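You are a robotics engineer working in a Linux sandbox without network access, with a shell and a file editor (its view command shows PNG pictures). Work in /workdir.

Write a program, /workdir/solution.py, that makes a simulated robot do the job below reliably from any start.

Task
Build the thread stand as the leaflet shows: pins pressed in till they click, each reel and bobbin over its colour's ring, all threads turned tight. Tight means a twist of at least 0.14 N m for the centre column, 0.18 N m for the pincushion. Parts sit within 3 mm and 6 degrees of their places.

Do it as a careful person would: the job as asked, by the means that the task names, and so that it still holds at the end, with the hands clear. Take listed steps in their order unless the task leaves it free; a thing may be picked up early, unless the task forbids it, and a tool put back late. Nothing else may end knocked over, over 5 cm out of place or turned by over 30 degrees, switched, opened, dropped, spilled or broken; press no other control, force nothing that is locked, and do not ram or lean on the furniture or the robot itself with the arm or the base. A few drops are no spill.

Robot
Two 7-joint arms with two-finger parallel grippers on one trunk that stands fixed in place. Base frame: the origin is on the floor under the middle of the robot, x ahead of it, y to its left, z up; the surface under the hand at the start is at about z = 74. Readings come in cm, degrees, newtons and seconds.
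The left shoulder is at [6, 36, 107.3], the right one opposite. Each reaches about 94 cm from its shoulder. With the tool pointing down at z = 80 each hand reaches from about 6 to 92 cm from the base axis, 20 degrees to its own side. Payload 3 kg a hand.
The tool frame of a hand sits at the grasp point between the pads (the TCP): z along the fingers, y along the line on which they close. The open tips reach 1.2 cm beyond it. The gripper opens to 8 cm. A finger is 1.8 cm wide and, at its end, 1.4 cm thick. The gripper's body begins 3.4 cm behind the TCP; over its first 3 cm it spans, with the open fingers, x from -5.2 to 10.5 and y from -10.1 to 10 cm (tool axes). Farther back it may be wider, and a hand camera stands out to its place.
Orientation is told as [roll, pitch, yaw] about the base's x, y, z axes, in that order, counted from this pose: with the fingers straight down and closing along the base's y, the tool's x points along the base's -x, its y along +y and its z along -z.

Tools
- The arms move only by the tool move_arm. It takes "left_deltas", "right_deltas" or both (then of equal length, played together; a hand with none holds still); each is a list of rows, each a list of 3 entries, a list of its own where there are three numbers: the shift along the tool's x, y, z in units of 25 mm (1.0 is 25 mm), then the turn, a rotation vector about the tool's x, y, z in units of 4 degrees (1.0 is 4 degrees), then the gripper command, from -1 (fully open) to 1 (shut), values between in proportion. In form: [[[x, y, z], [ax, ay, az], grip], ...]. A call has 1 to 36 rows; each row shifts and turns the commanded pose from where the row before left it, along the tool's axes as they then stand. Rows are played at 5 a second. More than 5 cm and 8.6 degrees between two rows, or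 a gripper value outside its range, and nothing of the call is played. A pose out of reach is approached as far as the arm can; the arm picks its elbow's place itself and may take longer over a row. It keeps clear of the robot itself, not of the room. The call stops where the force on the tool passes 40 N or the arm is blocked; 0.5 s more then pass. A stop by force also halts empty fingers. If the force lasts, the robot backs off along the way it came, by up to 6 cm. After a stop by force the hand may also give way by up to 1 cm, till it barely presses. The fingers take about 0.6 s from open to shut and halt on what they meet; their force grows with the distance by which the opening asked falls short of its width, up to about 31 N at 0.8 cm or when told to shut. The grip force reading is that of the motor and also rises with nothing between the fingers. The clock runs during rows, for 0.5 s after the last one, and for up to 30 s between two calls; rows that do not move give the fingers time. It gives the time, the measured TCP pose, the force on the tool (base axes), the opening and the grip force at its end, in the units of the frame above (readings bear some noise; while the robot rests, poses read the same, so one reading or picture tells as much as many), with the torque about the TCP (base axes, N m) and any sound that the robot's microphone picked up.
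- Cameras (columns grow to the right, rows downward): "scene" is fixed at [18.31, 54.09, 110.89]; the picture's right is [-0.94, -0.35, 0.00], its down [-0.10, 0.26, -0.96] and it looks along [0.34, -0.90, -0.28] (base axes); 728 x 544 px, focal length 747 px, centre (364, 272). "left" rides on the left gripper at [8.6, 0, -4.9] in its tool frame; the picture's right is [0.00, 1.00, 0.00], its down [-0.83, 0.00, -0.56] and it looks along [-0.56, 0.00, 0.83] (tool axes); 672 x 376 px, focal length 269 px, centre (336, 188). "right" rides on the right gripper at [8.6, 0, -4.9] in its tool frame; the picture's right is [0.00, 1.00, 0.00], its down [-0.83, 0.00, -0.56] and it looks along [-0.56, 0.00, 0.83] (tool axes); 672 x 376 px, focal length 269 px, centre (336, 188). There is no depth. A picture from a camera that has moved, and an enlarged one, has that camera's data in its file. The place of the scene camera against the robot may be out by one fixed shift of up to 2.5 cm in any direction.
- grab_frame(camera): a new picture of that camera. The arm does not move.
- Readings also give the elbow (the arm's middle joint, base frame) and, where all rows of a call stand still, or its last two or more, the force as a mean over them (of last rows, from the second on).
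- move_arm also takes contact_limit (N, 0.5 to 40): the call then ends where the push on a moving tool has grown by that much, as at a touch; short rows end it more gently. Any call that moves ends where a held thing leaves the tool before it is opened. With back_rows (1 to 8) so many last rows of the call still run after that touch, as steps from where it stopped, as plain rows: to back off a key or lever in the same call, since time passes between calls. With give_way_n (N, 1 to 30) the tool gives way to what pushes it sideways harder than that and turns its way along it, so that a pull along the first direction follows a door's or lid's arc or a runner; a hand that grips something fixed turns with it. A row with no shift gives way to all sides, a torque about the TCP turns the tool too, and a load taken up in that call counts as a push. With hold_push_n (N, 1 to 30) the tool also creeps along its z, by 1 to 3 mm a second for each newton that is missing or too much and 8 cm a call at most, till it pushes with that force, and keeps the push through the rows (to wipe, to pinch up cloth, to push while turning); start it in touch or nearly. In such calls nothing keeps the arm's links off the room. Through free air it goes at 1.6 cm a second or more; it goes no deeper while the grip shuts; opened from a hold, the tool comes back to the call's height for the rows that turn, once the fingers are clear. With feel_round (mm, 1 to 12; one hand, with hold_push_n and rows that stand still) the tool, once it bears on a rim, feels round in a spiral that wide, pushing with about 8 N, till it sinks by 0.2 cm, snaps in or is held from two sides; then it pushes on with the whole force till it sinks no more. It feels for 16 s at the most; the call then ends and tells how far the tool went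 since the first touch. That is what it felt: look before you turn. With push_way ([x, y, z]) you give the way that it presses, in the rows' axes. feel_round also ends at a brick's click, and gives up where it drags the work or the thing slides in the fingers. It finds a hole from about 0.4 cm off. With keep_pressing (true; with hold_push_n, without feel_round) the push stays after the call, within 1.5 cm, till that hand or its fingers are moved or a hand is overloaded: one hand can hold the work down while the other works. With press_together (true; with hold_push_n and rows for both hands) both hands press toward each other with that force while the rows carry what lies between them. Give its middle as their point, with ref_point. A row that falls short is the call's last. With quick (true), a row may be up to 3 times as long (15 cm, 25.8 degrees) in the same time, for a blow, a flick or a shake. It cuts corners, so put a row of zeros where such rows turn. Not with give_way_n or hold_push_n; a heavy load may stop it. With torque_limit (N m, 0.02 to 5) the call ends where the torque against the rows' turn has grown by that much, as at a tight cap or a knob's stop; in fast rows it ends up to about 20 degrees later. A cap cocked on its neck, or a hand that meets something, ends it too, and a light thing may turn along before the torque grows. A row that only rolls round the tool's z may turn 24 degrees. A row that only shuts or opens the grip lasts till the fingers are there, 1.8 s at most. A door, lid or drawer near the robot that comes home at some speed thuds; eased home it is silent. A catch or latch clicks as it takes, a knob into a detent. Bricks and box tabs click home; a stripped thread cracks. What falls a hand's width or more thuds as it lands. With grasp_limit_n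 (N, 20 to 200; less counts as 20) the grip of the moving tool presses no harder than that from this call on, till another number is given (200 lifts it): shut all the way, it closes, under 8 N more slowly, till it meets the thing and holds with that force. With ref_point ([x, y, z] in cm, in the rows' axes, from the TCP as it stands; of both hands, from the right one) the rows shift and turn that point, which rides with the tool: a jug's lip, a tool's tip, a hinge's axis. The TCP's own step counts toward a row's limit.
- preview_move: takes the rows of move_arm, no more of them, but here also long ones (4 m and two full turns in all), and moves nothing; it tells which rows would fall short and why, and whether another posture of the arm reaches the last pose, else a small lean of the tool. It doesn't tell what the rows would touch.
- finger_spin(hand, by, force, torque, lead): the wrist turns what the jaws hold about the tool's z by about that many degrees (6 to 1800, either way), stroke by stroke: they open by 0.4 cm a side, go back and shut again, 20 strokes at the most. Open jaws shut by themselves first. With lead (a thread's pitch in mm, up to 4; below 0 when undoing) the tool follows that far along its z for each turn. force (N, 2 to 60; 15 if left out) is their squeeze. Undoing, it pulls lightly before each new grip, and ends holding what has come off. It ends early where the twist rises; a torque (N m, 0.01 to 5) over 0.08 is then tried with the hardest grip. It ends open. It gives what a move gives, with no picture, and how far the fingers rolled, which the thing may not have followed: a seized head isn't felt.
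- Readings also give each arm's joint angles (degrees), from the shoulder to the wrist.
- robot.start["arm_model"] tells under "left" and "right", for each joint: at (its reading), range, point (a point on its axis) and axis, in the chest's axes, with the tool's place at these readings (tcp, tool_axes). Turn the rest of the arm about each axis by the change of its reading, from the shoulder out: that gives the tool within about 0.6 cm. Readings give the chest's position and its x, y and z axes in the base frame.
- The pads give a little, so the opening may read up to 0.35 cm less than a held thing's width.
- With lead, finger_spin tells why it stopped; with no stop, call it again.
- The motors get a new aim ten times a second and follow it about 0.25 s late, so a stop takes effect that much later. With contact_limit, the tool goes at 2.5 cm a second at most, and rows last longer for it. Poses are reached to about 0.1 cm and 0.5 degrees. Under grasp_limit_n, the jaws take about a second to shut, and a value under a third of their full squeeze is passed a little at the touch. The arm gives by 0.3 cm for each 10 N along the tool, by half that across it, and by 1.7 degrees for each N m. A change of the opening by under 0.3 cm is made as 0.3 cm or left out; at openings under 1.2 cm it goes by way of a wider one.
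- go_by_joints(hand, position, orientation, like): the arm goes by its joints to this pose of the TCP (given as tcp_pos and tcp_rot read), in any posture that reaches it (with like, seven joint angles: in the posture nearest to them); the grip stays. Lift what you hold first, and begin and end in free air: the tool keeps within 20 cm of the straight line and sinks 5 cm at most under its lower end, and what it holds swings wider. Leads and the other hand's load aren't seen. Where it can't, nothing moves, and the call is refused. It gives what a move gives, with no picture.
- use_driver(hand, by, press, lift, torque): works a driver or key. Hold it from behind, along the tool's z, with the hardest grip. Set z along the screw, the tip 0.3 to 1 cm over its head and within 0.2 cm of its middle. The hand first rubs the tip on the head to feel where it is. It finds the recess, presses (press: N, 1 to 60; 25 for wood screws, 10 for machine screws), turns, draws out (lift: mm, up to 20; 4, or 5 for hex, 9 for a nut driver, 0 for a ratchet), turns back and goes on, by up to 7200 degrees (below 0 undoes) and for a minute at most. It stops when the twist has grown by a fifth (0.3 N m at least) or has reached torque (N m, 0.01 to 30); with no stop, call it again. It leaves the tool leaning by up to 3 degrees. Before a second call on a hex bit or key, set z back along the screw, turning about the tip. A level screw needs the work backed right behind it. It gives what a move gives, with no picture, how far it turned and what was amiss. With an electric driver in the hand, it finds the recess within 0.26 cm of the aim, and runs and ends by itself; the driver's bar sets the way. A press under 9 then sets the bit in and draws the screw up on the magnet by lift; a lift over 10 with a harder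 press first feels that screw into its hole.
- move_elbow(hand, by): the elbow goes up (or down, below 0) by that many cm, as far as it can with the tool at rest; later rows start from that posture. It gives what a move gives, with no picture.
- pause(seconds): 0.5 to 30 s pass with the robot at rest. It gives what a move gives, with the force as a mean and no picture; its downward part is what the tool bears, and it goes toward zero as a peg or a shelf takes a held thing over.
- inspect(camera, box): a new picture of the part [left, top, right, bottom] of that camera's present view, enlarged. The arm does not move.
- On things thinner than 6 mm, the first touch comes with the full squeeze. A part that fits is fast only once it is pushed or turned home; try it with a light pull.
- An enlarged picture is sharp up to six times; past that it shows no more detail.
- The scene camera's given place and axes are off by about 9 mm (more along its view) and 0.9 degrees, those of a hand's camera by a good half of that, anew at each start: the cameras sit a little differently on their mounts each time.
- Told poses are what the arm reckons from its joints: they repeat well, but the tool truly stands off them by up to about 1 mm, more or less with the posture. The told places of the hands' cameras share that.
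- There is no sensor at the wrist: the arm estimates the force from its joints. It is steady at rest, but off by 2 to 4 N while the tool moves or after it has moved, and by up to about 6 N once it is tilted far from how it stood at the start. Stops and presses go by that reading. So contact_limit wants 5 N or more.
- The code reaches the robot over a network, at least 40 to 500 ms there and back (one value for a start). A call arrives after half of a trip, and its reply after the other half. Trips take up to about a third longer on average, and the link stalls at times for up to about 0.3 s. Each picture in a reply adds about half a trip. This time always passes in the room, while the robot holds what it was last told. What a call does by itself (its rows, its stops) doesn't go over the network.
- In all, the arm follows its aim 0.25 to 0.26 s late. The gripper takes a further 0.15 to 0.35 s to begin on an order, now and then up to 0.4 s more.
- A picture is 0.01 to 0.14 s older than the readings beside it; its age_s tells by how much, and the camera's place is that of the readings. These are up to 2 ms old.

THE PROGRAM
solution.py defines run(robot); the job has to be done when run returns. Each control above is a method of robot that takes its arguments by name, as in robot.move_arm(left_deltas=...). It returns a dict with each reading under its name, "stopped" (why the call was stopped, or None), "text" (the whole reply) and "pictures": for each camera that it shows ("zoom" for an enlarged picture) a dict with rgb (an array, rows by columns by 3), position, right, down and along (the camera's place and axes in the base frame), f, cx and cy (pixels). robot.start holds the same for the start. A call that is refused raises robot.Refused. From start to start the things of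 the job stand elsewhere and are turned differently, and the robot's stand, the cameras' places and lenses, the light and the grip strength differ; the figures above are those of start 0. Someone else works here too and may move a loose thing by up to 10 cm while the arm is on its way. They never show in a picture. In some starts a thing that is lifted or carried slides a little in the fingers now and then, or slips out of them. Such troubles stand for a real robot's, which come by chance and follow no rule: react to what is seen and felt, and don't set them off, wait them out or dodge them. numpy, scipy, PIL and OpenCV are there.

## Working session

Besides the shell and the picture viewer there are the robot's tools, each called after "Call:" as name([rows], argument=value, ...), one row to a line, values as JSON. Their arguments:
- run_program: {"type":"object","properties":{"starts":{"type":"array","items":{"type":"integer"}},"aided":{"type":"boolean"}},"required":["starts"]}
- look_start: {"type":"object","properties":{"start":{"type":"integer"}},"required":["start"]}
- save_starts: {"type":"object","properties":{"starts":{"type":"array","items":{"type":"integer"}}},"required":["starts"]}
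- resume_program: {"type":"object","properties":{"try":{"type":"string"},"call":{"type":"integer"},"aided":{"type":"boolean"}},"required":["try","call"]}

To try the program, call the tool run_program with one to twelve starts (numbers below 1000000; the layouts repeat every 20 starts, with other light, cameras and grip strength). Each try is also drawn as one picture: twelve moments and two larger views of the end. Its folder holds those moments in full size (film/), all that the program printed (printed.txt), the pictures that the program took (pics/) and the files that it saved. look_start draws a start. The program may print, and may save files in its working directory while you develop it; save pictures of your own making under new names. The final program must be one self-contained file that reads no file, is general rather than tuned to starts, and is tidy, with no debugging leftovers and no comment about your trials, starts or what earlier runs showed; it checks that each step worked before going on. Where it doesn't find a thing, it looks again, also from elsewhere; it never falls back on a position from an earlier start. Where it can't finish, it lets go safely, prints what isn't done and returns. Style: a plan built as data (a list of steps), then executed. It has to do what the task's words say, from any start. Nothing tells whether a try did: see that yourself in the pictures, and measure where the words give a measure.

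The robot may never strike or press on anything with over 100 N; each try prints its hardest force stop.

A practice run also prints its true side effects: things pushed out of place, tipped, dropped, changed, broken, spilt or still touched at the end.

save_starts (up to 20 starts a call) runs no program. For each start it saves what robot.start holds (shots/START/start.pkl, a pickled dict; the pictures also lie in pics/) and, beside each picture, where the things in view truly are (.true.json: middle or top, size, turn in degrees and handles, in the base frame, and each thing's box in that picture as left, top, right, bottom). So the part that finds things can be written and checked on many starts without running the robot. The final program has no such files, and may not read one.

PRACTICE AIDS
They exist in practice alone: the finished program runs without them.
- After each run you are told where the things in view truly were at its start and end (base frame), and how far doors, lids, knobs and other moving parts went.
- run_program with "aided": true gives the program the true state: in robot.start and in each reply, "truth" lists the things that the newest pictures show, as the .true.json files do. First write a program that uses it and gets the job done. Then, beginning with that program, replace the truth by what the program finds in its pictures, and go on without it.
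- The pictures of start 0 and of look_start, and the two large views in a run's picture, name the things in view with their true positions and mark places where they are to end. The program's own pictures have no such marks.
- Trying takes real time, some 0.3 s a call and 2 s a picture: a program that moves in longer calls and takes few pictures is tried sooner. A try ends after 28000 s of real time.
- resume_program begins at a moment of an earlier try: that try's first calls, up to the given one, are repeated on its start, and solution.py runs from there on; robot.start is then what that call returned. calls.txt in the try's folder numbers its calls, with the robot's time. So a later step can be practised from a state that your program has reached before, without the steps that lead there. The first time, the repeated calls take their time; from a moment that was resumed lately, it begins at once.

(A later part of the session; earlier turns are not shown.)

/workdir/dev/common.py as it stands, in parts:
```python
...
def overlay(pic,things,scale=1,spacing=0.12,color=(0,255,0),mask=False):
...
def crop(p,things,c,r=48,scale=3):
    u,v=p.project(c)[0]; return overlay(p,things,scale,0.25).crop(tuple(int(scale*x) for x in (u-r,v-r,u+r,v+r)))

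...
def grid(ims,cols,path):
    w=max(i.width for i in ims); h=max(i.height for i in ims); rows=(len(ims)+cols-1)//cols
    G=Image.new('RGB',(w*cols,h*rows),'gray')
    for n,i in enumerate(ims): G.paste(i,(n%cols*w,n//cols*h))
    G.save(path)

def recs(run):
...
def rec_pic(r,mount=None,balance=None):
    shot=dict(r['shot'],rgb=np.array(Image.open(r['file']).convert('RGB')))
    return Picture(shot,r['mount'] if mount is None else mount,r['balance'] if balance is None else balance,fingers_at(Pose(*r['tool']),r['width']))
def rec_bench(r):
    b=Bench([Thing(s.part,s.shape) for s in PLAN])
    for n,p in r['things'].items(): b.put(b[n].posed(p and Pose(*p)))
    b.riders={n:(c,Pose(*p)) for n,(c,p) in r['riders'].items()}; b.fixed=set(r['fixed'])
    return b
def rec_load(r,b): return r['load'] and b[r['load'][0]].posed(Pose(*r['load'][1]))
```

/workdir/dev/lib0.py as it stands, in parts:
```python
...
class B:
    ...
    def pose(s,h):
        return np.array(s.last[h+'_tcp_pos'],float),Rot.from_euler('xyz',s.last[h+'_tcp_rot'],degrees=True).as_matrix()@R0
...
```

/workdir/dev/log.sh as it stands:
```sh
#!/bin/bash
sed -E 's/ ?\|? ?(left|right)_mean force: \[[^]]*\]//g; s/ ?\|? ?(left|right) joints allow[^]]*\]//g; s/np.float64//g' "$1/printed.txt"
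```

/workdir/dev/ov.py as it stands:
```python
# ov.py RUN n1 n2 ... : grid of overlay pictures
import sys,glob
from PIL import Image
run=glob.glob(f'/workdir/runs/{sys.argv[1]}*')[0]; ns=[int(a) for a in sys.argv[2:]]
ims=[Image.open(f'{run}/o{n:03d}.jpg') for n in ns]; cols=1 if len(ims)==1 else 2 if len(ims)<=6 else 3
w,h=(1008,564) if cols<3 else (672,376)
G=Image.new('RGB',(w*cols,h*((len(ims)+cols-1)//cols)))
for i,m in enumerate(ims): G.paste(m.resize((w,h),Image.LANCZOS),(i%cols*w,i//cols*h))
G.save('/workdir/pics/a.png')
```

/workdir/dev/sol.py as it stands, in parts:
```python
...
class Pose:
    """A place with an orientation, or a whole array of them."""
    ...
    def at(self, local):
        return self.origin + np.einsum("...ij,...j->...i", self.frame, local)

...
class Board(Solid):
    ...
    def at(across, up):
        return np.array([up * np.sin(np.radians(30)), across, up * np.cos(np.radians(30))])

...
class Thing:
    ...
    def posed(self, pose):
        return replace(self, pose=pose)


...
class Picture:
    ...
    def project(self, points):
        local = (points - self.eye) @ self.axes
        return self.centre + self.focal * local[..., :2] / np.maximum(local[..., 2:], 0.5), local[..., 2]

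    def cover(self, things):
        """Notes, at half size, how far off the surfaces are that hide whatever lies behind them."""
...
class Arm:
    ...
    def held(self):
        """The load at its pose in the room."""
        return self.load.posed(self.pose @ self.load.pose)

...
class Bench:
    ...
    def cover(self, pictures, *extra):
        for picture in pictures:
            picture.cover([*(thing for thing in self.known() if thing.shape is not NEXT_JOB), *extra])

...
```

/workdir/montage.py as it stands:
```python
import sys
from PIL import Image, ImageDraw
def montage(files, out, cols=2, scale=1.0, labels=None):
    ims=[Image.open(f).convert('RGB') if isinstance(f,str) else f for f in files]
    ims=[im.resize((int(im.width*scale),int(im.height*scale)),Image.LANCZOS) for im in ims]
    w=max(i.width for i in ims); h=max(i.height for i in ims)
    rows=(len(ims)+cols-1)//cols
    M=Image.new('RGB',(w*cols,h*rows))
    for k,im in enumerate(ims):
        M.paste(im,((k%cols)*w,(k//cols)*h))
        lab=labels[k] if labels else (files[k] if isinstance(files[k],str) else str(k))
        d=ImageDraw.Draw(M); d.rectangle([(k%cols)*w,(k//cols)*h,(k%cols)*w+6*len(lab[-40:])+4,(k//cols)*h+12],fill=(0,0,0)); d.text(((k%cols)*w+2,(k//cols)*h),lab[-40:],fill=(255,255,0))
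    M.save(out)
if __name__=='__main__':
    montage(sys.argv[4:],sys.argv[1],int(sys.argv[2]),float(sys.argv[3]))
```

```bash
cd /workdir && dev/log.sh runs/019_start25 | sed -n '/=== pin for the red/,$p' | cut -c1-210 | head -34; dev/log.sh runs/019_start26 | sed -n '/=== pin for the green/,$p' | cut -c1-210 | head -40
```

```text
=== pin for the red ring call 124 wall 475
   next_move pin for the red ring right cost 1.8 yaw -20 tilt 0 roll 0 direct 
  125 t468 r move_a32  [59.20 3.60 84.38] [0.1 0.3 -19.9] F[0 1 -2] w1.77 J[48 37 -12 100 11 43 50] 
  126 t471 r move_a10  [59.17 3.62 99.93] [0.1 0.3 -19.9] F[2 0 -2] w1.77 J[49 24 -14 97 7 60 52] 
  127 t473 r go_by_ {'position': [44.49654978073067, -7.3426165886687755, 107.31], 'orientation': [0, 0, 36.657397689054804], 'like': [36.657397689054804, -11.519244867989945, -0.0, 131.2982223264907, 3.1592801
  128 t477 r move_a17  [59.32 3.61 85.17] [-0.1 -0.3 -19.7] F[1 -0 -4] w1.77 J[40 36 -4 101 3 43 55] 
  129 picture pick/new
   refit pin for the red ring True [59.43 3.63 74.60] ax[0.00 0.00 1.00] [0.77 1.00 1.00] 
  130 t479 r move_a3  [59.32 3.61 85.17] [-0.1 -0.3 -19.7] F[1 0 -4] w1.77 J[40 36 -4 101 3 44 55] 
  131 t482 r move_a9 {'contact_limit': 10} [59.39 3.60 81.19] [-0.1 -0.3 -19.7] F[-0 -3 -2] w1.77 J[40 40 -3 100 3 40 54] 
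  132 t483 r move_a5  [59.40 3.67 81.16] [-0.1 -0.3 -19.7] F[-1 0 -2] w1.77 J[40 40 -3 100 3 40 55] 
  133 t485 r move_a5  [59.45 3.57 81.17] [-0.1 -0.3 -19.7] F[-0 -3 -2] w1.77 J[40 40 -3 100 3 40 54] 
  134 t487 r move_a5  [59.46 3.63 81.15] [-0.1 -0.3 -19.7] F[-1 0 -1] w1.77 J[40 40 -3 100 3 40 54] 
  135 t488 r move_a3  [59.46 3.63 81.15] [-0.1 -0.3 -19.7] F[-1 0 -1] w0.47 J[40 40 -3 100 3 40 54] 
   pick pin for the red ring held [0.06 0.00 6.55] ax[-0.01 -0.00 -1.00] (14s)
  136 t494 r move_a23  [60.83 -30.89 84.03] [-0.4 -0.4 -17.6] F[1 0 -2] w0.47 J[14 22 -9 127 5 31 19] 
  137 picture line_up/engage
   load [-0.19  0.01  6.55] 0.5955916643615753 [-0.84 -0.    7.27] [ 0.2   0.   -0.98] 0.7135387200917774
   measure_load [-0.84 -0.00 7.27] ax[0.20 0.00 -0.98] [0.71 1.00 0.92] 
!! the pin for the red ring has swung in the fingers
=== pin for the red ring call 137 wall 497
  138 t497 r move_a10  [60.86 -30.86 98.02] [-0.4 -0.4 -17.6] F[1 -0 -2] w0.47 J[16 7 -10 124 1 49 22] 
  139 t502 r move_a19  [58.98 3.36 93.52] [-0.1 20.0 36.6] F[-0 1 -3] w0.47 J[32 41 7 76 -4 83 2] 
  140 picture look_at/looks_round
  141 t506 r move_a17  [60.92 -1.62 92.73] [-0.1 5.0 106.5] F[0 2 -3] w0.47 J[18 28 17 102 -16 53 -64] 
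  142 picture look_at/looks_round
   seek pin for the red ring True [61.58 -14.30 74.28] ax[-0.13 0.88 0.46] [0.51 1.00 1.30] (5s)
  143 t517 r move_a23  [61.47 -31.06 84.75] [-0.3 11.6 -17.5] F[-2 2 -5] w0.47 J[9 26 -5 117 8 49 16] 
  144 picture line_up/engage
   load [-0.83  0.05  7.27] 0.7248676715661653 [-0.43  0.03  6.93] [ 0.13  0.   -0.99] 0.7032463537529112
   measure_load [-0.83 0.05 7.27] ax[0.20 0.00 -0.98] [0.72 1.00 0.95] 
   track_stand True [56.97 -24.79 74.03] 92.1 [0.24 0.17] [0.34 0.32] [0.84 0.69] [0.00 0.00] [0.00 0.00] [0.00 0.00] [0.00 0.00] 
  145 t520 r move_a5  [61.49 -31.05 83.94] [-0.3 11.6 -17.5] F[-1 -0 -3] w0.47 J[11 27 -7 117 10 48 15] 
  146 t521 r move_a5  [61.40 -31.09 83.96] [-0.3 11.6 -17.5] F[-0 0 -4] w0.47 J[11 27 -7 117 10 48 15] 
=== pin for the green ring call 81 wall 396
   next_move pin for the green ring right cost 1.9 yaw 80 tilt 0 roll 0 direct 
   82 t374 r move_a23  [64.43 -6.49 85.19] [0.0 -0.1 80.2] F[0 1 -1] w1.82 J[24 34 3 103 -2 42 -52] 
   83 picture pick/new
   refit pin for the green ring True [64.54 -6.39 74.60] ax[0.00 -0.00 1.00] [0.74 1.00 1.00] 
   84 t376 r move_a3  [64.46 -6.35 85.17] [0.0 -0.1 80.2] F[1 1 -1] w1.82 J[24 35 3 103 -2 42 -52] 
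   85 t379 r move_a9 {'contact_limit': 10} [64.47 -6.32 81.14] [0.0 -0.1 80.2] F[0 -0 -0] w1.82 J[25 39 2 102 -2 39 -52] 
   86 t381 r move_a5  [64.53 -6.45 81.19] [0.0 -0.1 80.2] F[0 -0 -1] w1.82 J[25 39 2 102 -2 39 -52] 
   87 t382 r move_a5  [64.51 -6.34 81.23] [0.0 -0.1 80.2] F[1 -0 -1] w1.82 J[25 39 2 102 -2 39 -52] 
   88 t384 r move_a5  [64.57 -6.44 81.17] [0.0 -0.1 80.2] F[1 1 -1] w1.82 J[25 39 2 102 -2 39 -52] 
   89 t386 r move_a3  [64.57 -6.44 81.17] [0.0 -0.1 80.2] F[1 1 -1] w0.48 J[25 39 2 102 -2 39 -52] 
   pick pin for the green ring held [-0.03 -0.00 6.57] ax[-0.00 -0.00 -1.00] (10s)
   90 t395 r move_a34  [56.76 -28.50 83.89] [-0.1 -0.1 85.0] F[1 -0 -2] w0.48 J[12 18 -4 135 2 27 -78] 
   91 picture line_up/engage
   load [-0.14 -0.01  6.57] 0.6097326651688606 [-1.   -0.01  7.55] [ 0.21  0.   -0.98] 0.763528007162469
   measure_load [-1.00 -0.01 7.55] ax[0.21 0.00 -0.98] [0.76 1.00 0.86] 
!! the pin for the green ring has swung in the fingers
=== pin for the green ring call 91 wall 416
   92 t399 r move_a10  [56.75 -28.47 97.93] [-0.1 -0.1 85.0] F[-1 0 -2] w0.48 J[12 1 -4 132 0 47 -77] 
   93 t403 r move_a16  [64.07 -6.57 93.57] [-0.1 19.9 27.3] F[-0 -0 -1] w0.48 J[28 38 -1 80 0 82 -1] 
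   94 picture look_at/looks_round
   95 t408 r move_a17  [65.12 -11.88 92.72] [0.2 5.0 96.8] F[-0 -0 -1] w0.48 J[16 26 8 105 -11 52 -67] 
   96 picture look_at/looks_round
   seek pin for the green ring True [68.66 -15.28 74.15] ax[-0.11 -0.85 0.51] [0.55 1.00 1.00] (6s)
   97 t424 r move_a36  [56.84 -29.13 88.52] [0.2 12.3 -84.8] F[0 -0 -1] w0.48 J[21 12 -15 134 26 37 69] 
   98 t426 r move_a6  [56.82 -29.13 85.01] [0.3 12.3 -84.8] F[-1 0 -0] w0.48 J[20 17 -13 134 31 33 66] 
   99 picture line_up/engage
   load [-0.96  0.02  7.55] 0.6720203682980862 [-1.06  0.12  7.47] [ 0.32 -0.03 -0.95] 0.724816926876704
   measure_load [-0.96 0.02 7.55] ax[0.21 0.00 -0.98] [0.67 1.00 0.89] 
   track_stand True [60.94 -22.65 74.03] -95.3 [0.59 0.42] [0.15 0.12] [0.00 0.00] [0.00 0.00] 
  100 t429 r move_a5  [56.83 -29.23 84.21] [0.3 12.3 -84.8] F[0 -1 -0] w0.48 J[20 18 -13 133 32 32 65] 
  101 t431 r move_a5  [56.77 -29.13 84.17] [0.3 12.3 -84.8] F[1 -0 -0] w0.48 J[20 18 -13 134 32 32 65] 
  102 t433 r move_a9 {'contact_limit': 7} [56.78 -29.16 82.81] [0.3 12.3 -84.8] F[2 0 1] w0.48 J[19 20 -12 133 33 31 63] 
   lower True above 0.01 lead 1.00 gap 0.00 foot [0.00 -0.01] load [-0.96 0.02 7.55] 
  103 t436 r move_a8 {'hold_push_n': 20} [56.89 -28.97 82.20] [0.1 12.3 -84.7] F[-2 -2 17] w0.51 J[19 21 -11 132 34 30 63] 
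  104 t438 r move_a8 {'hold_push_n': 25} [56.81 -28.65 80.78] [0.2 12.3 -84.7] F[-2 -2 16] w0.48 J[18 23 -10 132 36 29 62] 
  105 t441 r move_a8 {'hold_push_n': 30} [56.80 -28.51 80.29] [0.0 12.4 -84.7] F[-7 -5 29] w0.48 J[18 24 -10 132 36 28 61] 
  106 t444 r move_a3  [56.85 -28.46 80.31] [0.1 12.4 -84.7] F[0 -0 -0] w1.79 J[18 24 -10 132 36 28 61] 
  107 t446 r move_a6  [56.76 -28.31 82.51] [0.1 12.4 -84.7] F[0 -0 -2] w1.79 J[19 21 -11 133 34 30 64] 
  108 picture leave/click
```

```bash
cd /workdir && python dev/ov.py 019_start26 91 99 108 113
```

```text
(no output)
```

View /workdir/pics/a.png

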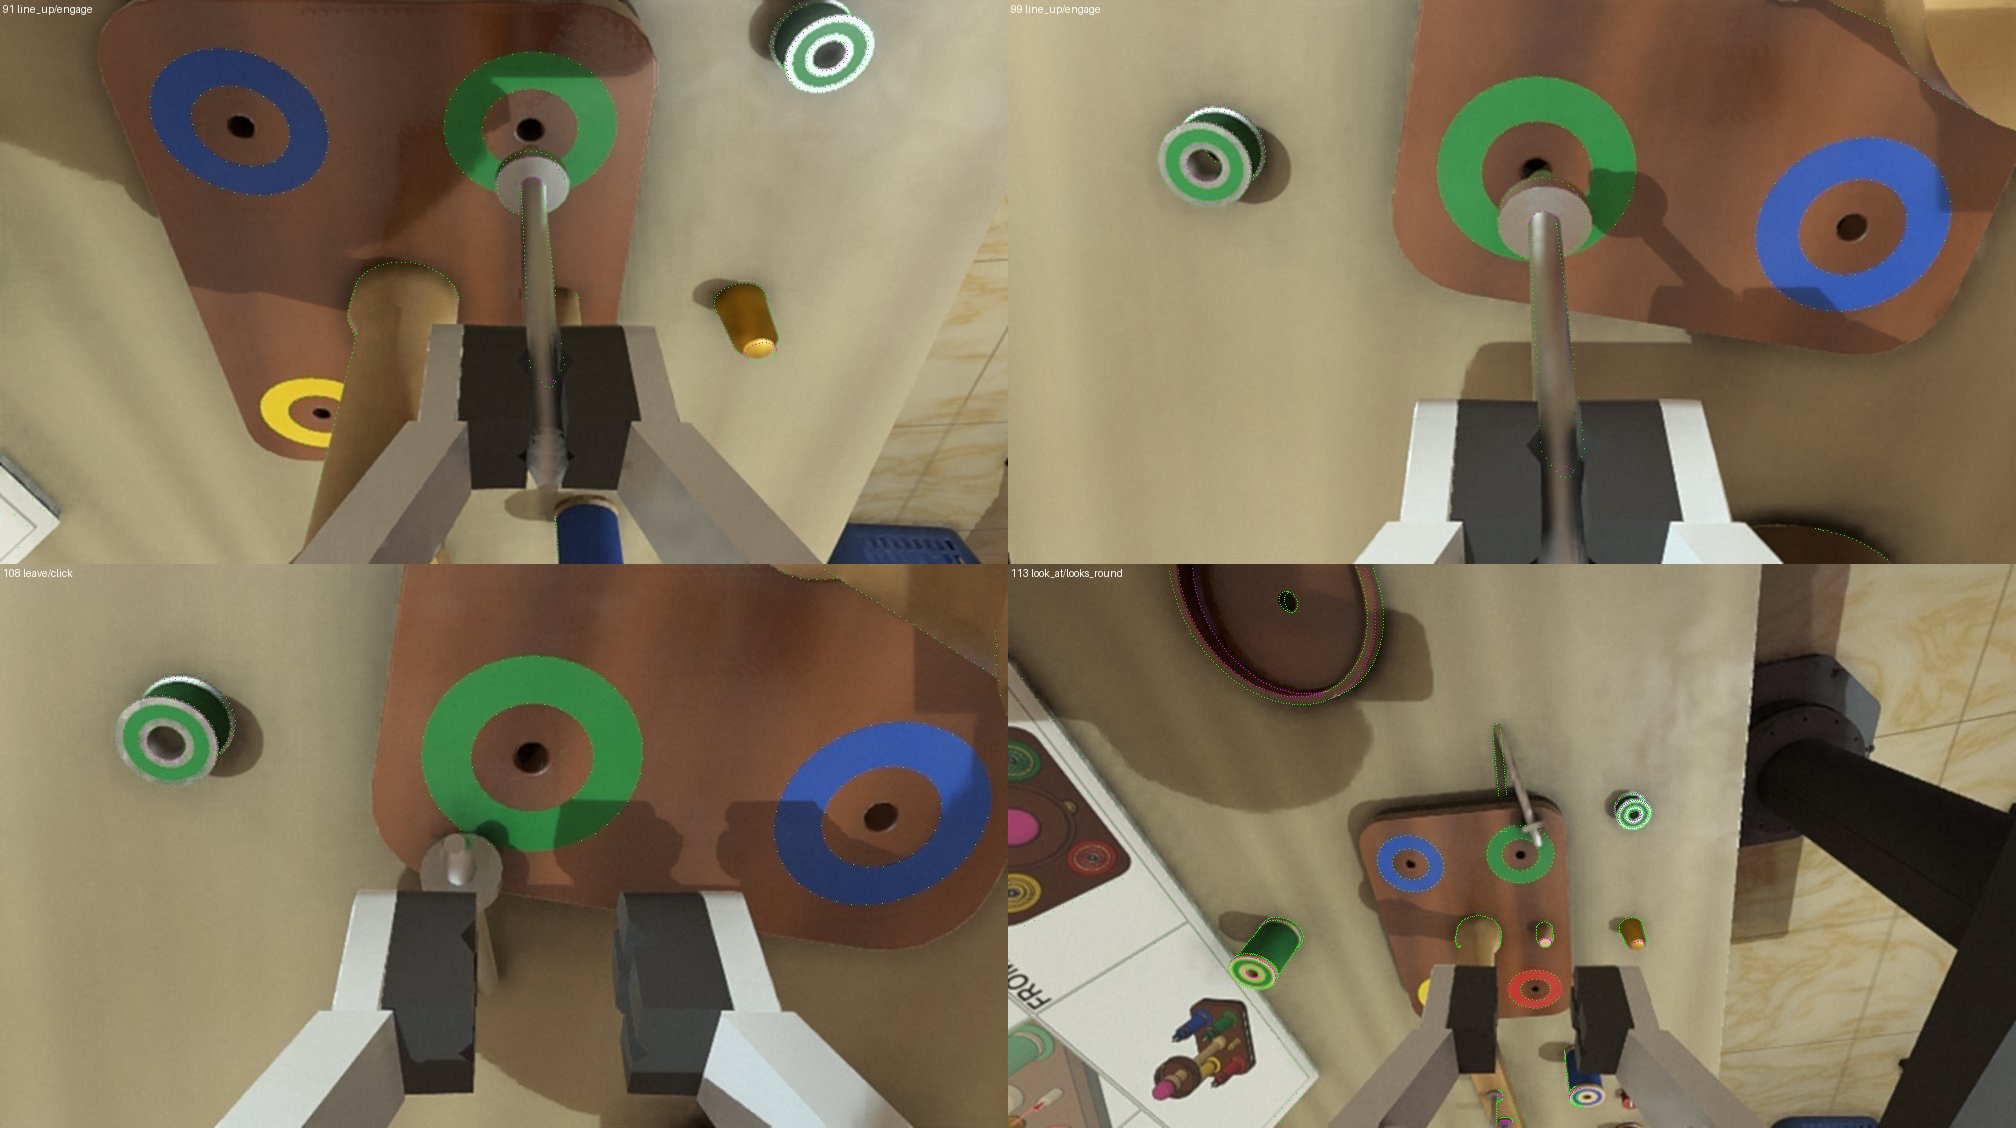

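```bash
cd /workdir && dev/log.sh runs/019_start28 | sed -n '1,/picture line_up/p' | grep -vE "seek .* True" | cut -c1-150 | awk 'NR%1==0' | grep -vE "picture" | head -75; dev/log.sh runs/019_start28 | sed -n '/^   7[0-9] /,/^   93 /p' | grep -E "^ +[0-9]+ t" | cut -c1-150; ls runs/019_start28/film
```

```text
    1 t1 r move_a4  [37.46 -53.97 105.97] [0.0 -0.1 -0.2] F[-1 -0 -1] w8.00 J[-30 -33 0 152 0 60 -30] 
    2 t3 l move_a6  [47.88 -7.83 106.05] [0.0 0.0 0.1] F[0 1 -2] w8.00 J[43 11 4 106 -1 63 47] 
    3 t10 l move_a29  [37.93 50.31 108.00] [0.0 0.0 0.1] F[2 -1 -2] w8.00 J[6 -41 -27 151 -18 68 -8] 
    4 t13 r move_a14  [41.03 -36.03 106.95] [0.2 0.1 -0.1] F[1 1 1] w0.00 J[-18 -37 16 152 11 64 -10] 
    6 t18 r move_a18  [41.03 -4.01 107.02] [0.2 0.2 -0.1] F[0 -1 0] w0.00 J[-8 -18 47 132 16 62 30] 
   seek rack False None (6s)
    8 t28 r move_a14  [48.02 -22.03 106.96] [0.0 15.0 0.0] F[-1 2 1] w0.00 J[-17 -11 32 127 9 77 10] 
   10 t41 r move_a17  [56.06 0.30 92.39] [0.0 30.0 -0.1] F[-1 -1 1] w0.00 J[4 43 35 85 -6 83 39] 
   12 t45 r move_a15  [56.16 -22.71 92.37] [0.0 30.0 -0.2] F[2 2 1] w0.00 J[-17 26 32 108 -6 79 19] 
   14 t49 r move_a15  [56.17 -45.71 92.33] [0.0 29.9 -0.2] F[0 1 2] w0.00 J[-31 23 24 109 -13 80 -1] 
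   16 t52 r move_a12  [68.37 -45.63 95.36] [-0.1 15.2 -0.2] F[1 0 -0] w0.00 J[-28 32 25 91 -15 75 1] 
   18 t56 r move_a15  [68.32 -22.62 95.38] [0.0 15.2 -0.2] F[-0 0 1] w0.00 J[-13 35 30 90 -13 75 20] 
   20 t60 r move_a15  [68.25 0.38 95.40] [0.0 15.2 -0.2] F[0 -0 0] w0.00 J[12 52 29 59 -14 86 36] 
   22 t64 r move_a16  [64.11 -21.98 86.45] [0.1 -5.0 -65.0] F[0 1 0] w0.00 J[2 26 12 117 -17 38 92] 
   24 t69 r move_a17  [63.81 -25.71 93.61] [0.2 15.2 10.0] F[-0 -0 0] w0.00 J[-17 27 30 104 -13 69 9] 
   26 t73 r move_a17  [65.39 -28.97 86.48] [-0.1 -5.3 85.2] F[0 -0 1] w0.00 J[-35 33 42 117 -26 40 -63] 
   calibrate_camera right [0.22 0.47 -1.10 0.33 0.12 0.25] [1.16 1.00 0.94] base [65.28 -25.00 74.06] -89.9 (16s)
   refit leaflet True [83.78 -28.40 74.00] ax[0.00 0.00 1.00] [0.72 0.94 2.60] (6s)
   refit rack True [64.59 -4.14 74.00] ax[0.00 0.00 1.00] [0.75 1.00 7.07] 
   28 t108 r move_a21  [37.99 -50.46 107.98] [0.2 0.0 0.0] F[2 -1 1] w0.00 J[-60 -42 32 150 22 69 -44] 
   29 t116 l move_a36  [66.28 -19.52 85.76] [0.2 -14.9 -100.9] F[1 0 -3] w8.00 J[41 65 -1 49 16 59 -68] 
   31 t120 l move_a15  [59.66 -19.23 91.97] [0.2 -5.0 -46.0] F[-1 -0 -3] w8.00 J[59 49 -20 71 17 58 -8] 
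   33 t124 l move_a15  [59.76 -25.88 85.79] [-0.1 -15.0 9.1] F[-0 -0 -2] w8.00 J[66 69 -31 49 18 60 57] 
   35 t128 l move_a13  [59.72 -25.72 103.17] [0.0 -15.0 9.1] F[0 0 -1] w8.00 J[60 65 -29 28 14 82 57] left hand out of reach, approached as far as the
   36 t136 l move_a36  [37.91 50.26 107.99] [0.1 0.0 0.1] F[-0 2 -2] w8.00 J[21 -47 -39 150 -29 72 2] 
   37 t137 l move_a1  [37.91 50.26 107.99] [0.1 0.0 0.1] F[-0 2 -2] w8.00 J[21 -47 -39 150 -29 72 2] 
   38 t140 r move_a12  [40.97 -36.09 106.99] [0.3 0.0 0.0] F[0 1 0] w0.00 J[-49 -49 43 151 33 73 -29] 
   40 t144 r move_a18  [41.00 -4.10 107.05] [0.1 0.0 -0.1] F[0 -1 1] w0.00 J[-41 -48 69 129 46 78 7] 
   42 t154 r move_a15  [56.62 0.80 92.43] [0.2 29.9 0.1] F[0 -0 1] w0.00 J[-110 -56 120 79 53 102 7] 
   44 t158 r move_a15  [56.69 -22.19 92.42] [0.2 29.8 0.1] F[-1 1 -1] w0.00 J[-110 -50 110 104 44 95 -17] 
   46 t162 r move_a15  [56.70 -45.16 92.38] [0.1 29.8 0.1] F[2 0 2] w0.00 J[-129 -52 107 106 36 90 -38] 
   48 t166 r move_a12  [68.83 -45.16 95.33] [0.0 15.1 0.2] F[-0 0 1] w0.00 J[-139 -55 111 88 44 87 -34] 
   50 t170 r move_a15  [68.87 -22.17 95.41] [0.0 15.1 0.2] F[-0 -0 2] w0.00 J[-122 -55 113 85 48 89 -14] 
   52 t174 r move_a15  [68.80 0.81 95.42] [0.0 15.1 0.2] F[0 1 1] w0.00 J[-125 -65 121 52 54 98 12] 
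   54 t178 r move_a16  [63.79 -21.74 86.51] [0.0 -5.0 -64.7] F[0 2 1] w0.00 J[-100 -62 107 113 65 61 42] 
   56 t182 r move_a17  [63.50 -25.40 93.59] [0.3 15.1 10.7] F[1 -0 1] w0.00 J[-114 -48 111 102 42 80 -28] 
   58 t186 r move_a17  [65.10 -28.64 86.45] [-0.2 -5.2 85.3] F[1 -1 0] w0.00 J[-125 -38 128 115 48 48 -111] 
   calibrate_camera right [0.21 0.53 -1.16 0.38 0.14 0.28] [1.10 1.00 0.97] base [65.31 -25.01 74.06] -89.9 (9s)
   refit leaflet True [83.85 -28.43 74.00] ax[0.00 0.00 1.00] [0.74 0.97 2.48] (3s)
   refit rack True [64.61 -4.15 74.00] ax[0.00 0.00 1.00] [0.76 0.97 6.42] 
   60 t221 r move_a21  [37.99 -50.51 107.93] [0.2 -0.1 -0.1] F[1 -0 0] w0.00 J[-80 -54 47 149 37 78 -57] 
   61 t229 l move_a36  [66.30 -19.59 85.73] [-0.2 -15.0 -100.6] F[-1 1 -2] w8.00 J[50 68 -21 47 36 63 -74] 
   63 t233 l move_a15  [59.65 -19.21 92.02] [0.0 -5.0 -45.6] F[-0 0 -2] w8.00 J[70 54 -38 70 34 62 -15] 
   65 t237 l move_a15  [59.71 -25.88 85.73] [-0.1 -14.7 9.2] F[0 0 -2] w8.00 J[72 74 -47 48 36 63 51] 
   calibrate_camera left [-0.42 0.01 1.13 0.42 0.14 -0.40] [1.04 1.00 0.99] base [65.26 -24.77 74.06] -89.6 (10s)
=== centre column call 66 wall 366
   next_move centre column right cost 3.4 yaw 94 tilt 45 roll 0 RELAY [53.50 -40.55 74.00] ax[0.00 0.00 1.00] (5s)
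   67 t264 l move_a36  [37.91 50.34 108.05] [0.0 0.1 0.3] F[0 1 -1] w8.00 J[117 44 -146 150 25 70 -46] 
   68 t265 l move_a2  [37.91 50.34 108.05] [0.0 0.1 0.3] F[0 1 -1] w8.00 J[117 44 -146 150 25 70 -46] 
   69 t270 r move_a21  [53.61 -45.35 79.69] [0.1 44.9 93.9] F[-0 -1 -1] w4.41 J[-110 -57 120 140 13 19 -86] 
   refit centre column True [54.05 -51.12 75.68] ax[-0.07 1.00 -0.00] [0.90 0.87 0.94] 
   71 t272 r move_a3  [53.61 -45.35 79.69] [0.1 44.9 93.9] F[-0 -1 -1] w4.41 J[-110 -57 120 140 13 19 -86] 
   72 t274 r move_a9 {'contact_limit': 10} [53.63 -45.37 75.80] [0.1 44.9 93.9] F[0 0 -0] w4.41 J[-114 -61 126 137 14 16 -84] 
   73 t276 r move_a3  [53.63 -45.38 75.79] [0.1 44.9 93.9] F[0 -0 -1] w2.34 J[-115 -61 126 137 14 16 -84] 
   pick centre column held [4.00 -0.00 4.14] ax[-0.71 0.00 -0.71] (17s)
   74 t282 r move_a24  [53.53 -40.75 81.00] [0.0 -45.2 99.9] F[-1 -1 2] w2.34 J[-157 -38 137 122 65 79 -163] 
   71 t272 r move_a3  [53.61 -45.35 79.69] [0.1 44.9 93.9] F[-0 -1 -1] w4.41 J[-110 -57 120 140 13 19 -86] 
   72 t274 r move_a9 {'contact_limit': 10} [53.63 -45.37 75.80] [0.1 44.9 93.9] F[0 0 -0] w4.41 J[-114 -61 126 137 14 16 -84] 
   73 t276 r move_a3  [53.63 -45.38 75.79] [0.1 44.9 93.9] F[0 -0 -1] w2.34 J[-115 -61 126 137 14 16 -84] 
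   74 t282 r move_a24  [53.53 -40.75 81.00] [0.0 -45.2 99.9] F[-1 -1 2] w2.34 J[-157 -38 137 122 65 79 -163] 
   76 t285 r move_a5  [53.55 -40.78 80.19] [0.0 -45.2 99.9] F[-1 0 1] w2.34 J[-154 -41 134 121 67 81 -164] 
   77 t287 r move_a5  [53.46 -40.72 80.11] [0.0 -45.2 99.9] F[0 -2 0] w2.34 J[-151 -43 131 121 69 84 -165] 
   78 t288 r move_a5 {'contact_limit': 7} [53.45 -40.74 79.72] [0.0 -45.2 99.9] F[-0 0 3] w2.34 J[-148 -47 126 121 73 87 -166] stopped in row 4 (right
   79 t290 r pause {'seconds': 0.8} [53.44 -40.74 79.72] [0.0 -45.2 99.9] F[-0 0 3] w2.34 J[-148 -47 126 121 73 87 -166] 
   80 t291 r move_a3  [53.45 -40.74 79.72] [0.0 -45.2 99.9] F[-1 0 3] w4.45 J[-148 -47 126 121 73 87 -166] 
   81 t299 r move_a32  [53.53 -40.60 86.89] [0.0 0.1 -0.2] F[-1 -1 0] w4.45 J[-102 -60 98 136 72 64 -52] 
   83 t301 r move_a3  [53.55 -40.75 86.90] [0.0 0.1 -0.2] F[-0 -1 -0] w4.45 J[-103 -60 98 136 72 64 -52] 
   84 t304 r move_a9 {'contact_limit': 10} [53.57 -40.76 82.91] [0.0 0.1 -0.2] F[0 -0 1] w4.45 J[-106 -61 104 135 77 61 -54] 
   85 t305 r move_a5  [53.56 -40.71 82.93] [0.0 0.1 -0.2] F[1 0 1] w4.45 J[-106 -61 104 135 77 61 -53] 
   86 t307 r move_a3  [53.56 -40.71 82.93] [0.0 0.1 -0.2] F[0 0 1] w3.08 J[-106 -61 104 135 77 61 -53] 
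   87 t311 r move_a16  [65.23 -24.76 87.80] [0.1 -0.1 0.2] F[0 -2 -2] w3.08 J[-105 -64 104 111 69 69 -28] 
   89 t314 r move_a5  [65.32 -24.92 87.00] [0.0 -0.1 0.2] F[-0 -0 0] w3.08 J[-106 -64 105 110 70 68 -29] 
   90 t316 r move_a5  [65.31 -24.99 87.00] [0.0 -0.1 0.2] F[-1 -1 0] w3.08 J[-106 -64 105 110 69 68 -29] 
   91 t318 r move_a12 {'contact_limit': 7} [65.40 -24.93 85.62] [0.0 -0.2 0.2] F[0 -0 1] w3.08 J[-106 -66 106 110 71 68 -29] stopped in row 9 (right h
   92 t320 r pause {'seconds': 0.8} [65.40 -24.93 85.62] [0.0 -0.2 0.2] F[-0 -0 1] w3.08 J[-106 -66 106 110 71 68 -29] 
   93 t372 r finger {'by': 720.0, 'force': 20, 'torque': 0.25, 'lead': 1.25} [65.30 -24.94 85.52] [0.3 0.0 -0.1] F[-1 0 0] w4.80 J[-111 -54 114 111 61
00_0s.png
01_28s.png
02_56s.png
03_108s.png
04_136s.png
05_166s.png
06_264s.png
07_316s.png
08_490s.png
09_663s.png
10_849s.png
11_987s.png
```

```bash
cd /workdir && sed -n '88,100p' runs/019_start28/calls.txt | cut -c1-200; cat > solution.py <<'E'
import numpy as np
def run(robot):
    def show(tag, r):
        t = {x['name']: x for x in robot.grab_frame(camera='scene').get('truth', []) + robot.grab_frame(camera='right').get('truth', [])}
        c = t.get('centre column'); b = t.get('stand base')
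        print(tag, r['right_tcp_pos'], r['right_tcp_rot'], r['right_ft_force'], r['right_moment'], r['right_grip_width'], r.get('fingers rolled'), r['stopped'], '| col', c and (c['centre'], c['yaw'], c.get('tilt')), 'base', b and (b['centre'], b['yaw']))
    show('start', robot.pause(seconds=0.5))
    for k in range(6):
        r = robot.finger_spin(hand='right', by=120 if k < 3 else 360, force=20, torque=0.25, lead=1.25)
        show('spin', r)
    print(r['text'])
E
```

```text
88 311.2 s inspect
89 314.0 s move_arm
90 315.6 s move_arm
91 318.2 s move_arm
92 319.6 s pause
93 371.5 s finger_spin
94 424.8 s finger_spin
95 490.3 s finger_spin
96 542.2 s finger_spin
97 600.5 s finger_spin
98 663.3 s finger_spin
99 739.5 s finger_spin
100 805.9 s finger_spin
```

Call:
resume_program(try="runs/019_start28", call=92, aided=true)

```text
start 28: the program ran to its end; ended at 463 s after 21 calls; force stops 0; side effects: none; picture: runs/020_start28/film.png
truly, at the start (base frame, cm): stand base middle [65.2, -24.8, 75.8], turned -90.0 degrees; red reel middle [72.3, 2.6, 76.1], turned 5.0 degrees; red bobbin middle [59.4, -46.6, 74.6], turned -86.0 degrees; yellow reel middle [53.4, -26.9, 76.1], turned -112.0 degrees; yellow bobbin middle [52.9, -20.5, 74.6], turned -111.0 degrees; blue reel middle [50.3, 9.7, 76.1], turned -122.0 degrees; blue bobbin middle [45.9, -24.2, 74.6], turned 77.0 degrees; green reel middle [60.0, -3.5, 76.1], turned 15.0 degrees; green bobbin middle [46.2, -14.4, 74.6], turned 35.0 degrees; thimble middle [50.8, -55.1, 75.1], turned 147.0 degrees; button dish middle [72.0, -42.5, 74.9], turned 177.0 degrees; reel pin middle [64.5, 3.5, 78.4], turned 90.0 degrees; reel pin middle [64.5, -1.5, 78.4], turned 90.0 degrees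; reel pin middle [64.5, -6.5, 78.4], turned 90.0 degrees; reel pin middle [64.5, -11.5, 78.4], turned 90.0 degrees; centre column middle [53.6, -45.9, 75.6], turned 94.0 degrees
truly, at the end (base frame, cm): stand base middle [65.2, -24.8, 75.8], turned -90.0 degrees; red reel middle [72.3, 2.6, 76.1], turned 5.0 degrees; red bobbin middle [59.4, -46.6, 74.6], turned -86.0 degrees; yellow reel middle [53.4, -26.9, 76.1], turned -112.0 degrees; yellow bobbin middle [52.9, -20.5, 74.6], turned -111.0 degrees; blue reel middle [50.3, 9.7, 76.1], turned -122.0 degrees; blue bobbin middle [45.9, -24.2, 74.6], turned 77.0 degrees; green reel middle [60.0, -3.5, 76.1], turned 15.0 degrees; green bobbin middle [46.2, -14.4, 74.6], turned 35.0 degrees; thimble middle [50.8, -55.1, 75.1], turned 147.0 degrees; button dish middle [72.0, -42.5, 74.9], turned 177.0 degrees; reel pin middle [64.5, 3.5, 78.4], turned 90.0 degrees; reel pin middle [64.5, -1.5, 78.4], turned 90.0 degrees; reel pin middle [64.5, -6.5, 78.4], turned 90.0 degrees; reel pin middle [64.5, -11.5, 78.4], turned 90.0 degrees; centre column middle [65.2, -24.8, 81.3], turned -72.0 degrees
start [65.38, -24.94, 85.62] [0.0, -0.1, 0.2] [-0.1, -0.3, 0.7] [-0.08, 0.19, 0.21] 3.08 None None | col ([65.2, -24.8, 81.8], -82.0, 0) base ([65.2, -24.8, 75.8], -90.0)
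spin [65.22, -24.98, 85.58] [0.1, -0.1, -119.7] [-0.4, 0.3, 0.6] [-0.01, -0.05, 0.13] 4.8 120.0 None | col ([65.2, -24.8, 81.8], 158.0, 0) base ([65.2, -24.8, 75.8], -90.0)
spin [65.29, -24.91, 85.54] [0.0, 0.0, -119.8] [-0.8, -0.3, 0.8] [0.2, -0.15, 0.19] 4.8 120.0 None | col ([65.2, -24.8, 81.7], 38.0, 0) base ([65.2, -24.8, 75.8], -90.0)
spin [65.26, -24.97, 85.46] [-0.1, -0.3, -119.9] [-0.7, -0.8, 0.5] [0.13, -0.17, -0.01] 4.8 120.0 None | col ([65.2, -24.8, 81.7], -82.0, 0) base ([65.2, -24.8, 75.8], -90.0)
spin [65.3, -24.89, 85.36] [-0.2, -0.2, -119.8] [-1.5, 0.1, 0.3] [-0.04, -0.05, 0.09] 4.8 360.0 None | col ([65.2, -24.8, 81.6], -82.0, 0) base ([65.2, -24.8, 75.8], -90.0)
spin [65.28, -24.91, 85.32] [0.0, -0.2, -120.2] [1.2, -0.5, 0.8] [0.08, 0.14, 0.12] 4.8 360.0 None | col ([65.2, -24.8, 81.4], -81.0, 0) base ([65.2, -24.8, 75.8], -90.0)
spin [65.3, -25.04, 85.4] [0.0, -0.2, -120.1] [-0.9, 0.8, 0.8] [0.0, -0.1, 0.26] 4.8 360.0 None | col ([65.2, -24.8, 81.3], -72.0, 0) base ([65.2, -24.8, 75.8], -90.0)
t: 462.8
left_tcp_pos: [37.92, 50.33, 108.05]
left_tcp_rot: [0.0, 0.1, 0.3]
left_ft_force: [-1.7, -0.8, -3.0]
left_mean force: [-1.65, -0.77, -3.0]
left_moment: [0.06, -0.18, -0.05]
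left_grip_width: 8.0
left_grasp_force: 0.1
left_joint angles: [116.3, 44.4, -145.2, 150.3, 25.0, 70.4, -45.9]
left_elbow: [2.61, 18.49, 134.61]
right_tcp_pos: [65.3, -25.04, 85.4]
right_tcp_rot: [0.0, -0.2, -120.1]
right_ft_force: [-0.9, 0.8, 0.8]
right_mean force: [-0.88, 0.89, 0.88]
right_moment: [0.0, -0.1, 0.26]
right_grip_width: 4.8
right_grasp_force: 0.1
right_joint angles: [-106.4, -65.3, 106.4, 110.2, 70.5, 67.4, 91.1]
right_elbow: [22.01, -9.81, 118.4]
chest position: [0.01, -0.02, 107.31]
chest axes: [[1.0, 0.0, 0.0], [0.0, 1.0, 0.0], [0.0, 0.0, 1.0]]
fingers rolled: 360.0
strokes: 3
```

```bash
cd /workdir && cat > solution.py <<'E'
import numpy as np
def run(robot):
    def show(tag, r, s='right'):
        print(tag, r['t'], r[s+'_tcp_pos'], r[s+'_tcp_rot'], r[s+'_joint angles'], r[s+'_elbow'], r['stopped'], r['text'].split('\n')[-1][:200])
    show('start', robot.pause(seconds=0.5))
    for k in range(2):
        show('elbow', robot.move_elbow(hand='right', by=30))
    for k in range(3):
        for d in ([[-1, 1, 0.5], [0, 0, 0], 1], [[1, -1, -0.5], [0, 0, 0], 1]):
            d = [[d[0][0], -d[0][1], d[0][2]], d[1], d[2]]
            show('move', robot.move_arm(right_deltas=[d] * 8))
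    show('elbow', robot.move_elbow(hand='right', by=30))
    show('start', robot.pause(seconds=0.5), 'left')
    show('elbow', robot.move_elbow(hand='left', by=30), 'left')
E
```

```text
(no output)
```

Call:
resume_program(try="runs/019_start28", call=40)

```text
start 28: the program ran to its end; ended at 166 s after 12 calls; force stops 0; side effects: none; picture: runs/021_start28/film.png
truly, at the start (base frame, cm): stand base middle [65.2, -24.8, 75.8], turned -90.0 degrees; red reel middle [72.3, 2.6, 76.1], turned 5.0 degrees; red bobbin middle [59.4, -46.6, 74.6], turned -86.0 degrees; yellow reel middle [53.4, -26.9, 76.1], turned -112.0 degrees; yellow bobbin middle [52.9, -20.5, 74.6], turned -111.0 degrees; blue reel middle [50.3, 9.7, 76.1], turned -122.0 degrees; blue bobbin middle [45.9, -24.2, 74.6], turned 77.0 degrees; green reel middle [60.0, -3.5, 76.1], turned 15.0 degrees; green bobbin middle [46.2, -14.4, 74.6], turned 35.0 degrees; thimble middle [50.8, -55.1, 75.1], turned 147.0 degrees; button dish middle [72.0, -42.5, 74.9], turned 177.0 degrees; reel pin middle [64.5, 3.5, 78.4], turned 90.0 degrees; reel pin middle [64.5, -1.5, 78.4], turned 90.0 degrees; reel pin middle [64.5, -6.5, 78.4], turned 90.0 degrees; reel pin middle [64.5, -11.5, 78.4], turned 90.0 degrees; centre column middle [53.6, -45.9, 75.6], turned 94.0 degrees
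truly, at the end (base frame, cm): stand base middle [65.2, -24.8, 75.8], turned -90.0 degrees; red reel middle [72.3, 2.6, 76.1], turned 5.0 degrees; red bobbin middle [59.4, -46.6, 74.6], turned -86.0 degrees; yellow reel middle [53.4, -26.9, 76.1], turned -112.0 degrees; yellow bobbin middle [52.9, -20.5, 74.6], turned -111.0 degrees; blue reel middle [50.3, 9.7, 76.1], turned -122.0 degrees; blue bobbin middle [45.9, -24.2, 74.6], turned 77.0 degrees; green reel middle [60.0, -3.5, 76.1], turned 15.0 degrees; green bobbin middle [46.2, -14.4, 74.6], turned 35.0 degrees; thimble middle [50.8, -55.1, 75.1], turned 147.0 degrees; button dish middle [72.0, -42.5, 74.9], turned 177.0 degrees; reel pin middle [64.5, 3.5, 78.4], turned 90.0 degrees; reel pin middle [64.5, -1.5, 78.4], turned 90.0 degrees; reel pin middle [64.5, -6.5, 78.4], turned 90.0 degrees; reel pin middle [64.5, -11.5, 78.4], turned 90.0 degrees; centre column middle [53.6, -45.9, 75.6], turned 94.0 degrees
start 145.6 [40.98, -4.1, 107.05] [0.0, 0.0, -0.1] [-40.8, -48.5, 69.4, 129.2, 45.9, 77.6, 7.3] [-5.41, -16.0, 130.4] None chest axes: [[1.0, 0.0, 0.0], [0.0, 1.0, 0.0], [0.0, 0.0, 1.0]]
elbow 148.0 [40.98, -4.11, 107.04] [0.0, 0.1, -0.1] [27.5, -12.9, 14.2, 132.7, 3.7, 59.9, 39.5] [5.7, -33.89, 139.9] None chest axes: [[1.0, 0.0, 0.0], [0.0, 1.0, 0.0], [0.0, 0.0, 1.0]]
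elbow 148.9 [40.98, -4.09, 107.08] [0.1, 0.1, -0.1] [27.4, -12.9, 14.3, 132.6, 3.8, 60.0, 39.5] [5.7, -33.89, 139.9] None chest axes: [[1.0, 0.0, 0.0], [0.0, 1.0, 0.0], [0.0, 0.0, 1.0]]
move 151.2 [61.01, -24.12, 97.1] [0.1, 0.1, 0.0] [12.6, 9.5, -0.5, 122.1, 0.3, 48.5, 11.9] [18.99, -33.21, 137.1] None chest axes: [[1.0, 0.0, 0.0003], [0.0, 1.0, -0.0002], [-0.0003, 0.0002, 1.0]]
move 153.6 [40.97, -4.05, 107.06] [0.0, 0.0, -0.1] [26.7, -12.9, 15.0, 132.6, 3.9, 59.9, 39.4] [5.7, -33.81, 139.92] None chest axes: [[1.0, 0.0, 0.0], [0.0, 1.0, -0.0001], [0.0, 0.0001, 1.0]]
move 155.8 [61.04, -24.1, 97.04] [0.1, 0.2, 0.0] [12.0, 9.6, 0.1, 122.1, 0.2, 48.5, 12.0] [19.09, -33.21, 137.08] None chest axes: [[1.0, 0.0, 0.0001], [0.0, 1.0, -0.0002], [-0.0001, 0.0002, 1.0]]
move 158.2 [40.94, -4.09, 107.09] [0.0, 0.0, -0.1] [26.1, -13.0, 15.5, 132.7, 4.1, 60.0, 39.3] [5.6, -33.7, 139.89] None chest axes: [[1.0, 0.0, 0.0001], [0.0, 1.0, -0.0001], [-0.0001, 0.0001, 1.0]]
move 160.4 [61.04, -24.08, 97.1] [0.1, 0.1, 0.0] [11.4, 9.5, 0.7, 122.1, 0.1, 48.5, 12.1] [19.08, -33.22, 137.1] None chest axes: [[1.0, 0.0, 0.0002], [0.0, 1.0, -0.0002], [-0.0002, 0.0002, 1.0]]
move 162.7 [40.93, -4.08, 107.09] [0.0, 0.0, -0.1] [25.6, -13.1, 16.1, 132.7, 4.1, 60.0, 39.4] [5.5, -33.69, 139.92] None chest axes: [[1.0, 0.0, -0.0001], [0.0, 1.0, 0.0002], [0.0001, -0.0002, 1.0]]
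elbow 163.6 [41.0, -4.08, 107.07] [0.1, 0.1, -0.1] [25.5, -13.0, 16.0, 132.6, 4.2, 60.0, 39.1] [5.6, -33.71, 139.89] None chest axes: [[1.0, 0.0, 0.0], [0.0, 1.0, 0.0], [0.0, 0.0, 1.0]]
start 164.7 [37.93, 50.32, 107.99] [0.1, 0.0, 0.1] [21.2, -47.3, -39.3, 150.0, -29.4, 72.5, 1.9] [-9.82, 47.71, 133.4] None chest axes: [[1.0, 0.0, 0.0], [0.0, 1.0, 0.0], [0.0, 0.0, 1.0]]
elbow 166.2 [37.95, 50.28, 108.0] [0.1, 0.0, 0.1] [-2.6, -38.5, -19.4, 151.3, -13.1, 66.1, -12.5] [-7.69, 38.11, 136.9] None chest axes: [[1.0, -0.0001, 0.0], [0.0001, 1.0, 0.0002], [0.0, -0.0002, 1.0]]
```

```bash
cd /workdir && cat > dev/t33.py <<'E'
from common import *
np.set_printoptions(precision=2,suppress=True)
ims=[]
for run in ['019_start22','019_start24','019_start25','019_start26']:
    R=recs(run); k=0
    for n,r in R.items():
        if r['load'] and r['load'][0].startswith('pin') and 'line_up' in r['tag'] and k<2 and 'pick' in R[max(m for m in R if m<n)]['tag']:
            k+=1; p=rec_pic(r); b=rec_bench(r); ld=rec_load(r,b); held=ld.posed(Pose(*r['tool'])@ld.pose); b.cover([p],held)
            u,v=p.project(held.pose.at((0,0,1.1)))[0]; s=6
            im=overlay(p,[held],s,0.05).crop(tuple(int(s*x) for x in (u-40,v-45,u+40,v+35)))
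            ImageDraw.Draw(im).text((3,3),f'{run} {n} {ld.pose.origin} f{p.focal:.0f}',fill='white'); ims.append(im)
grid(ims,4,'/workdir/pics/a.png')
E
python dev/t33.py
```

```text
(no output)
```

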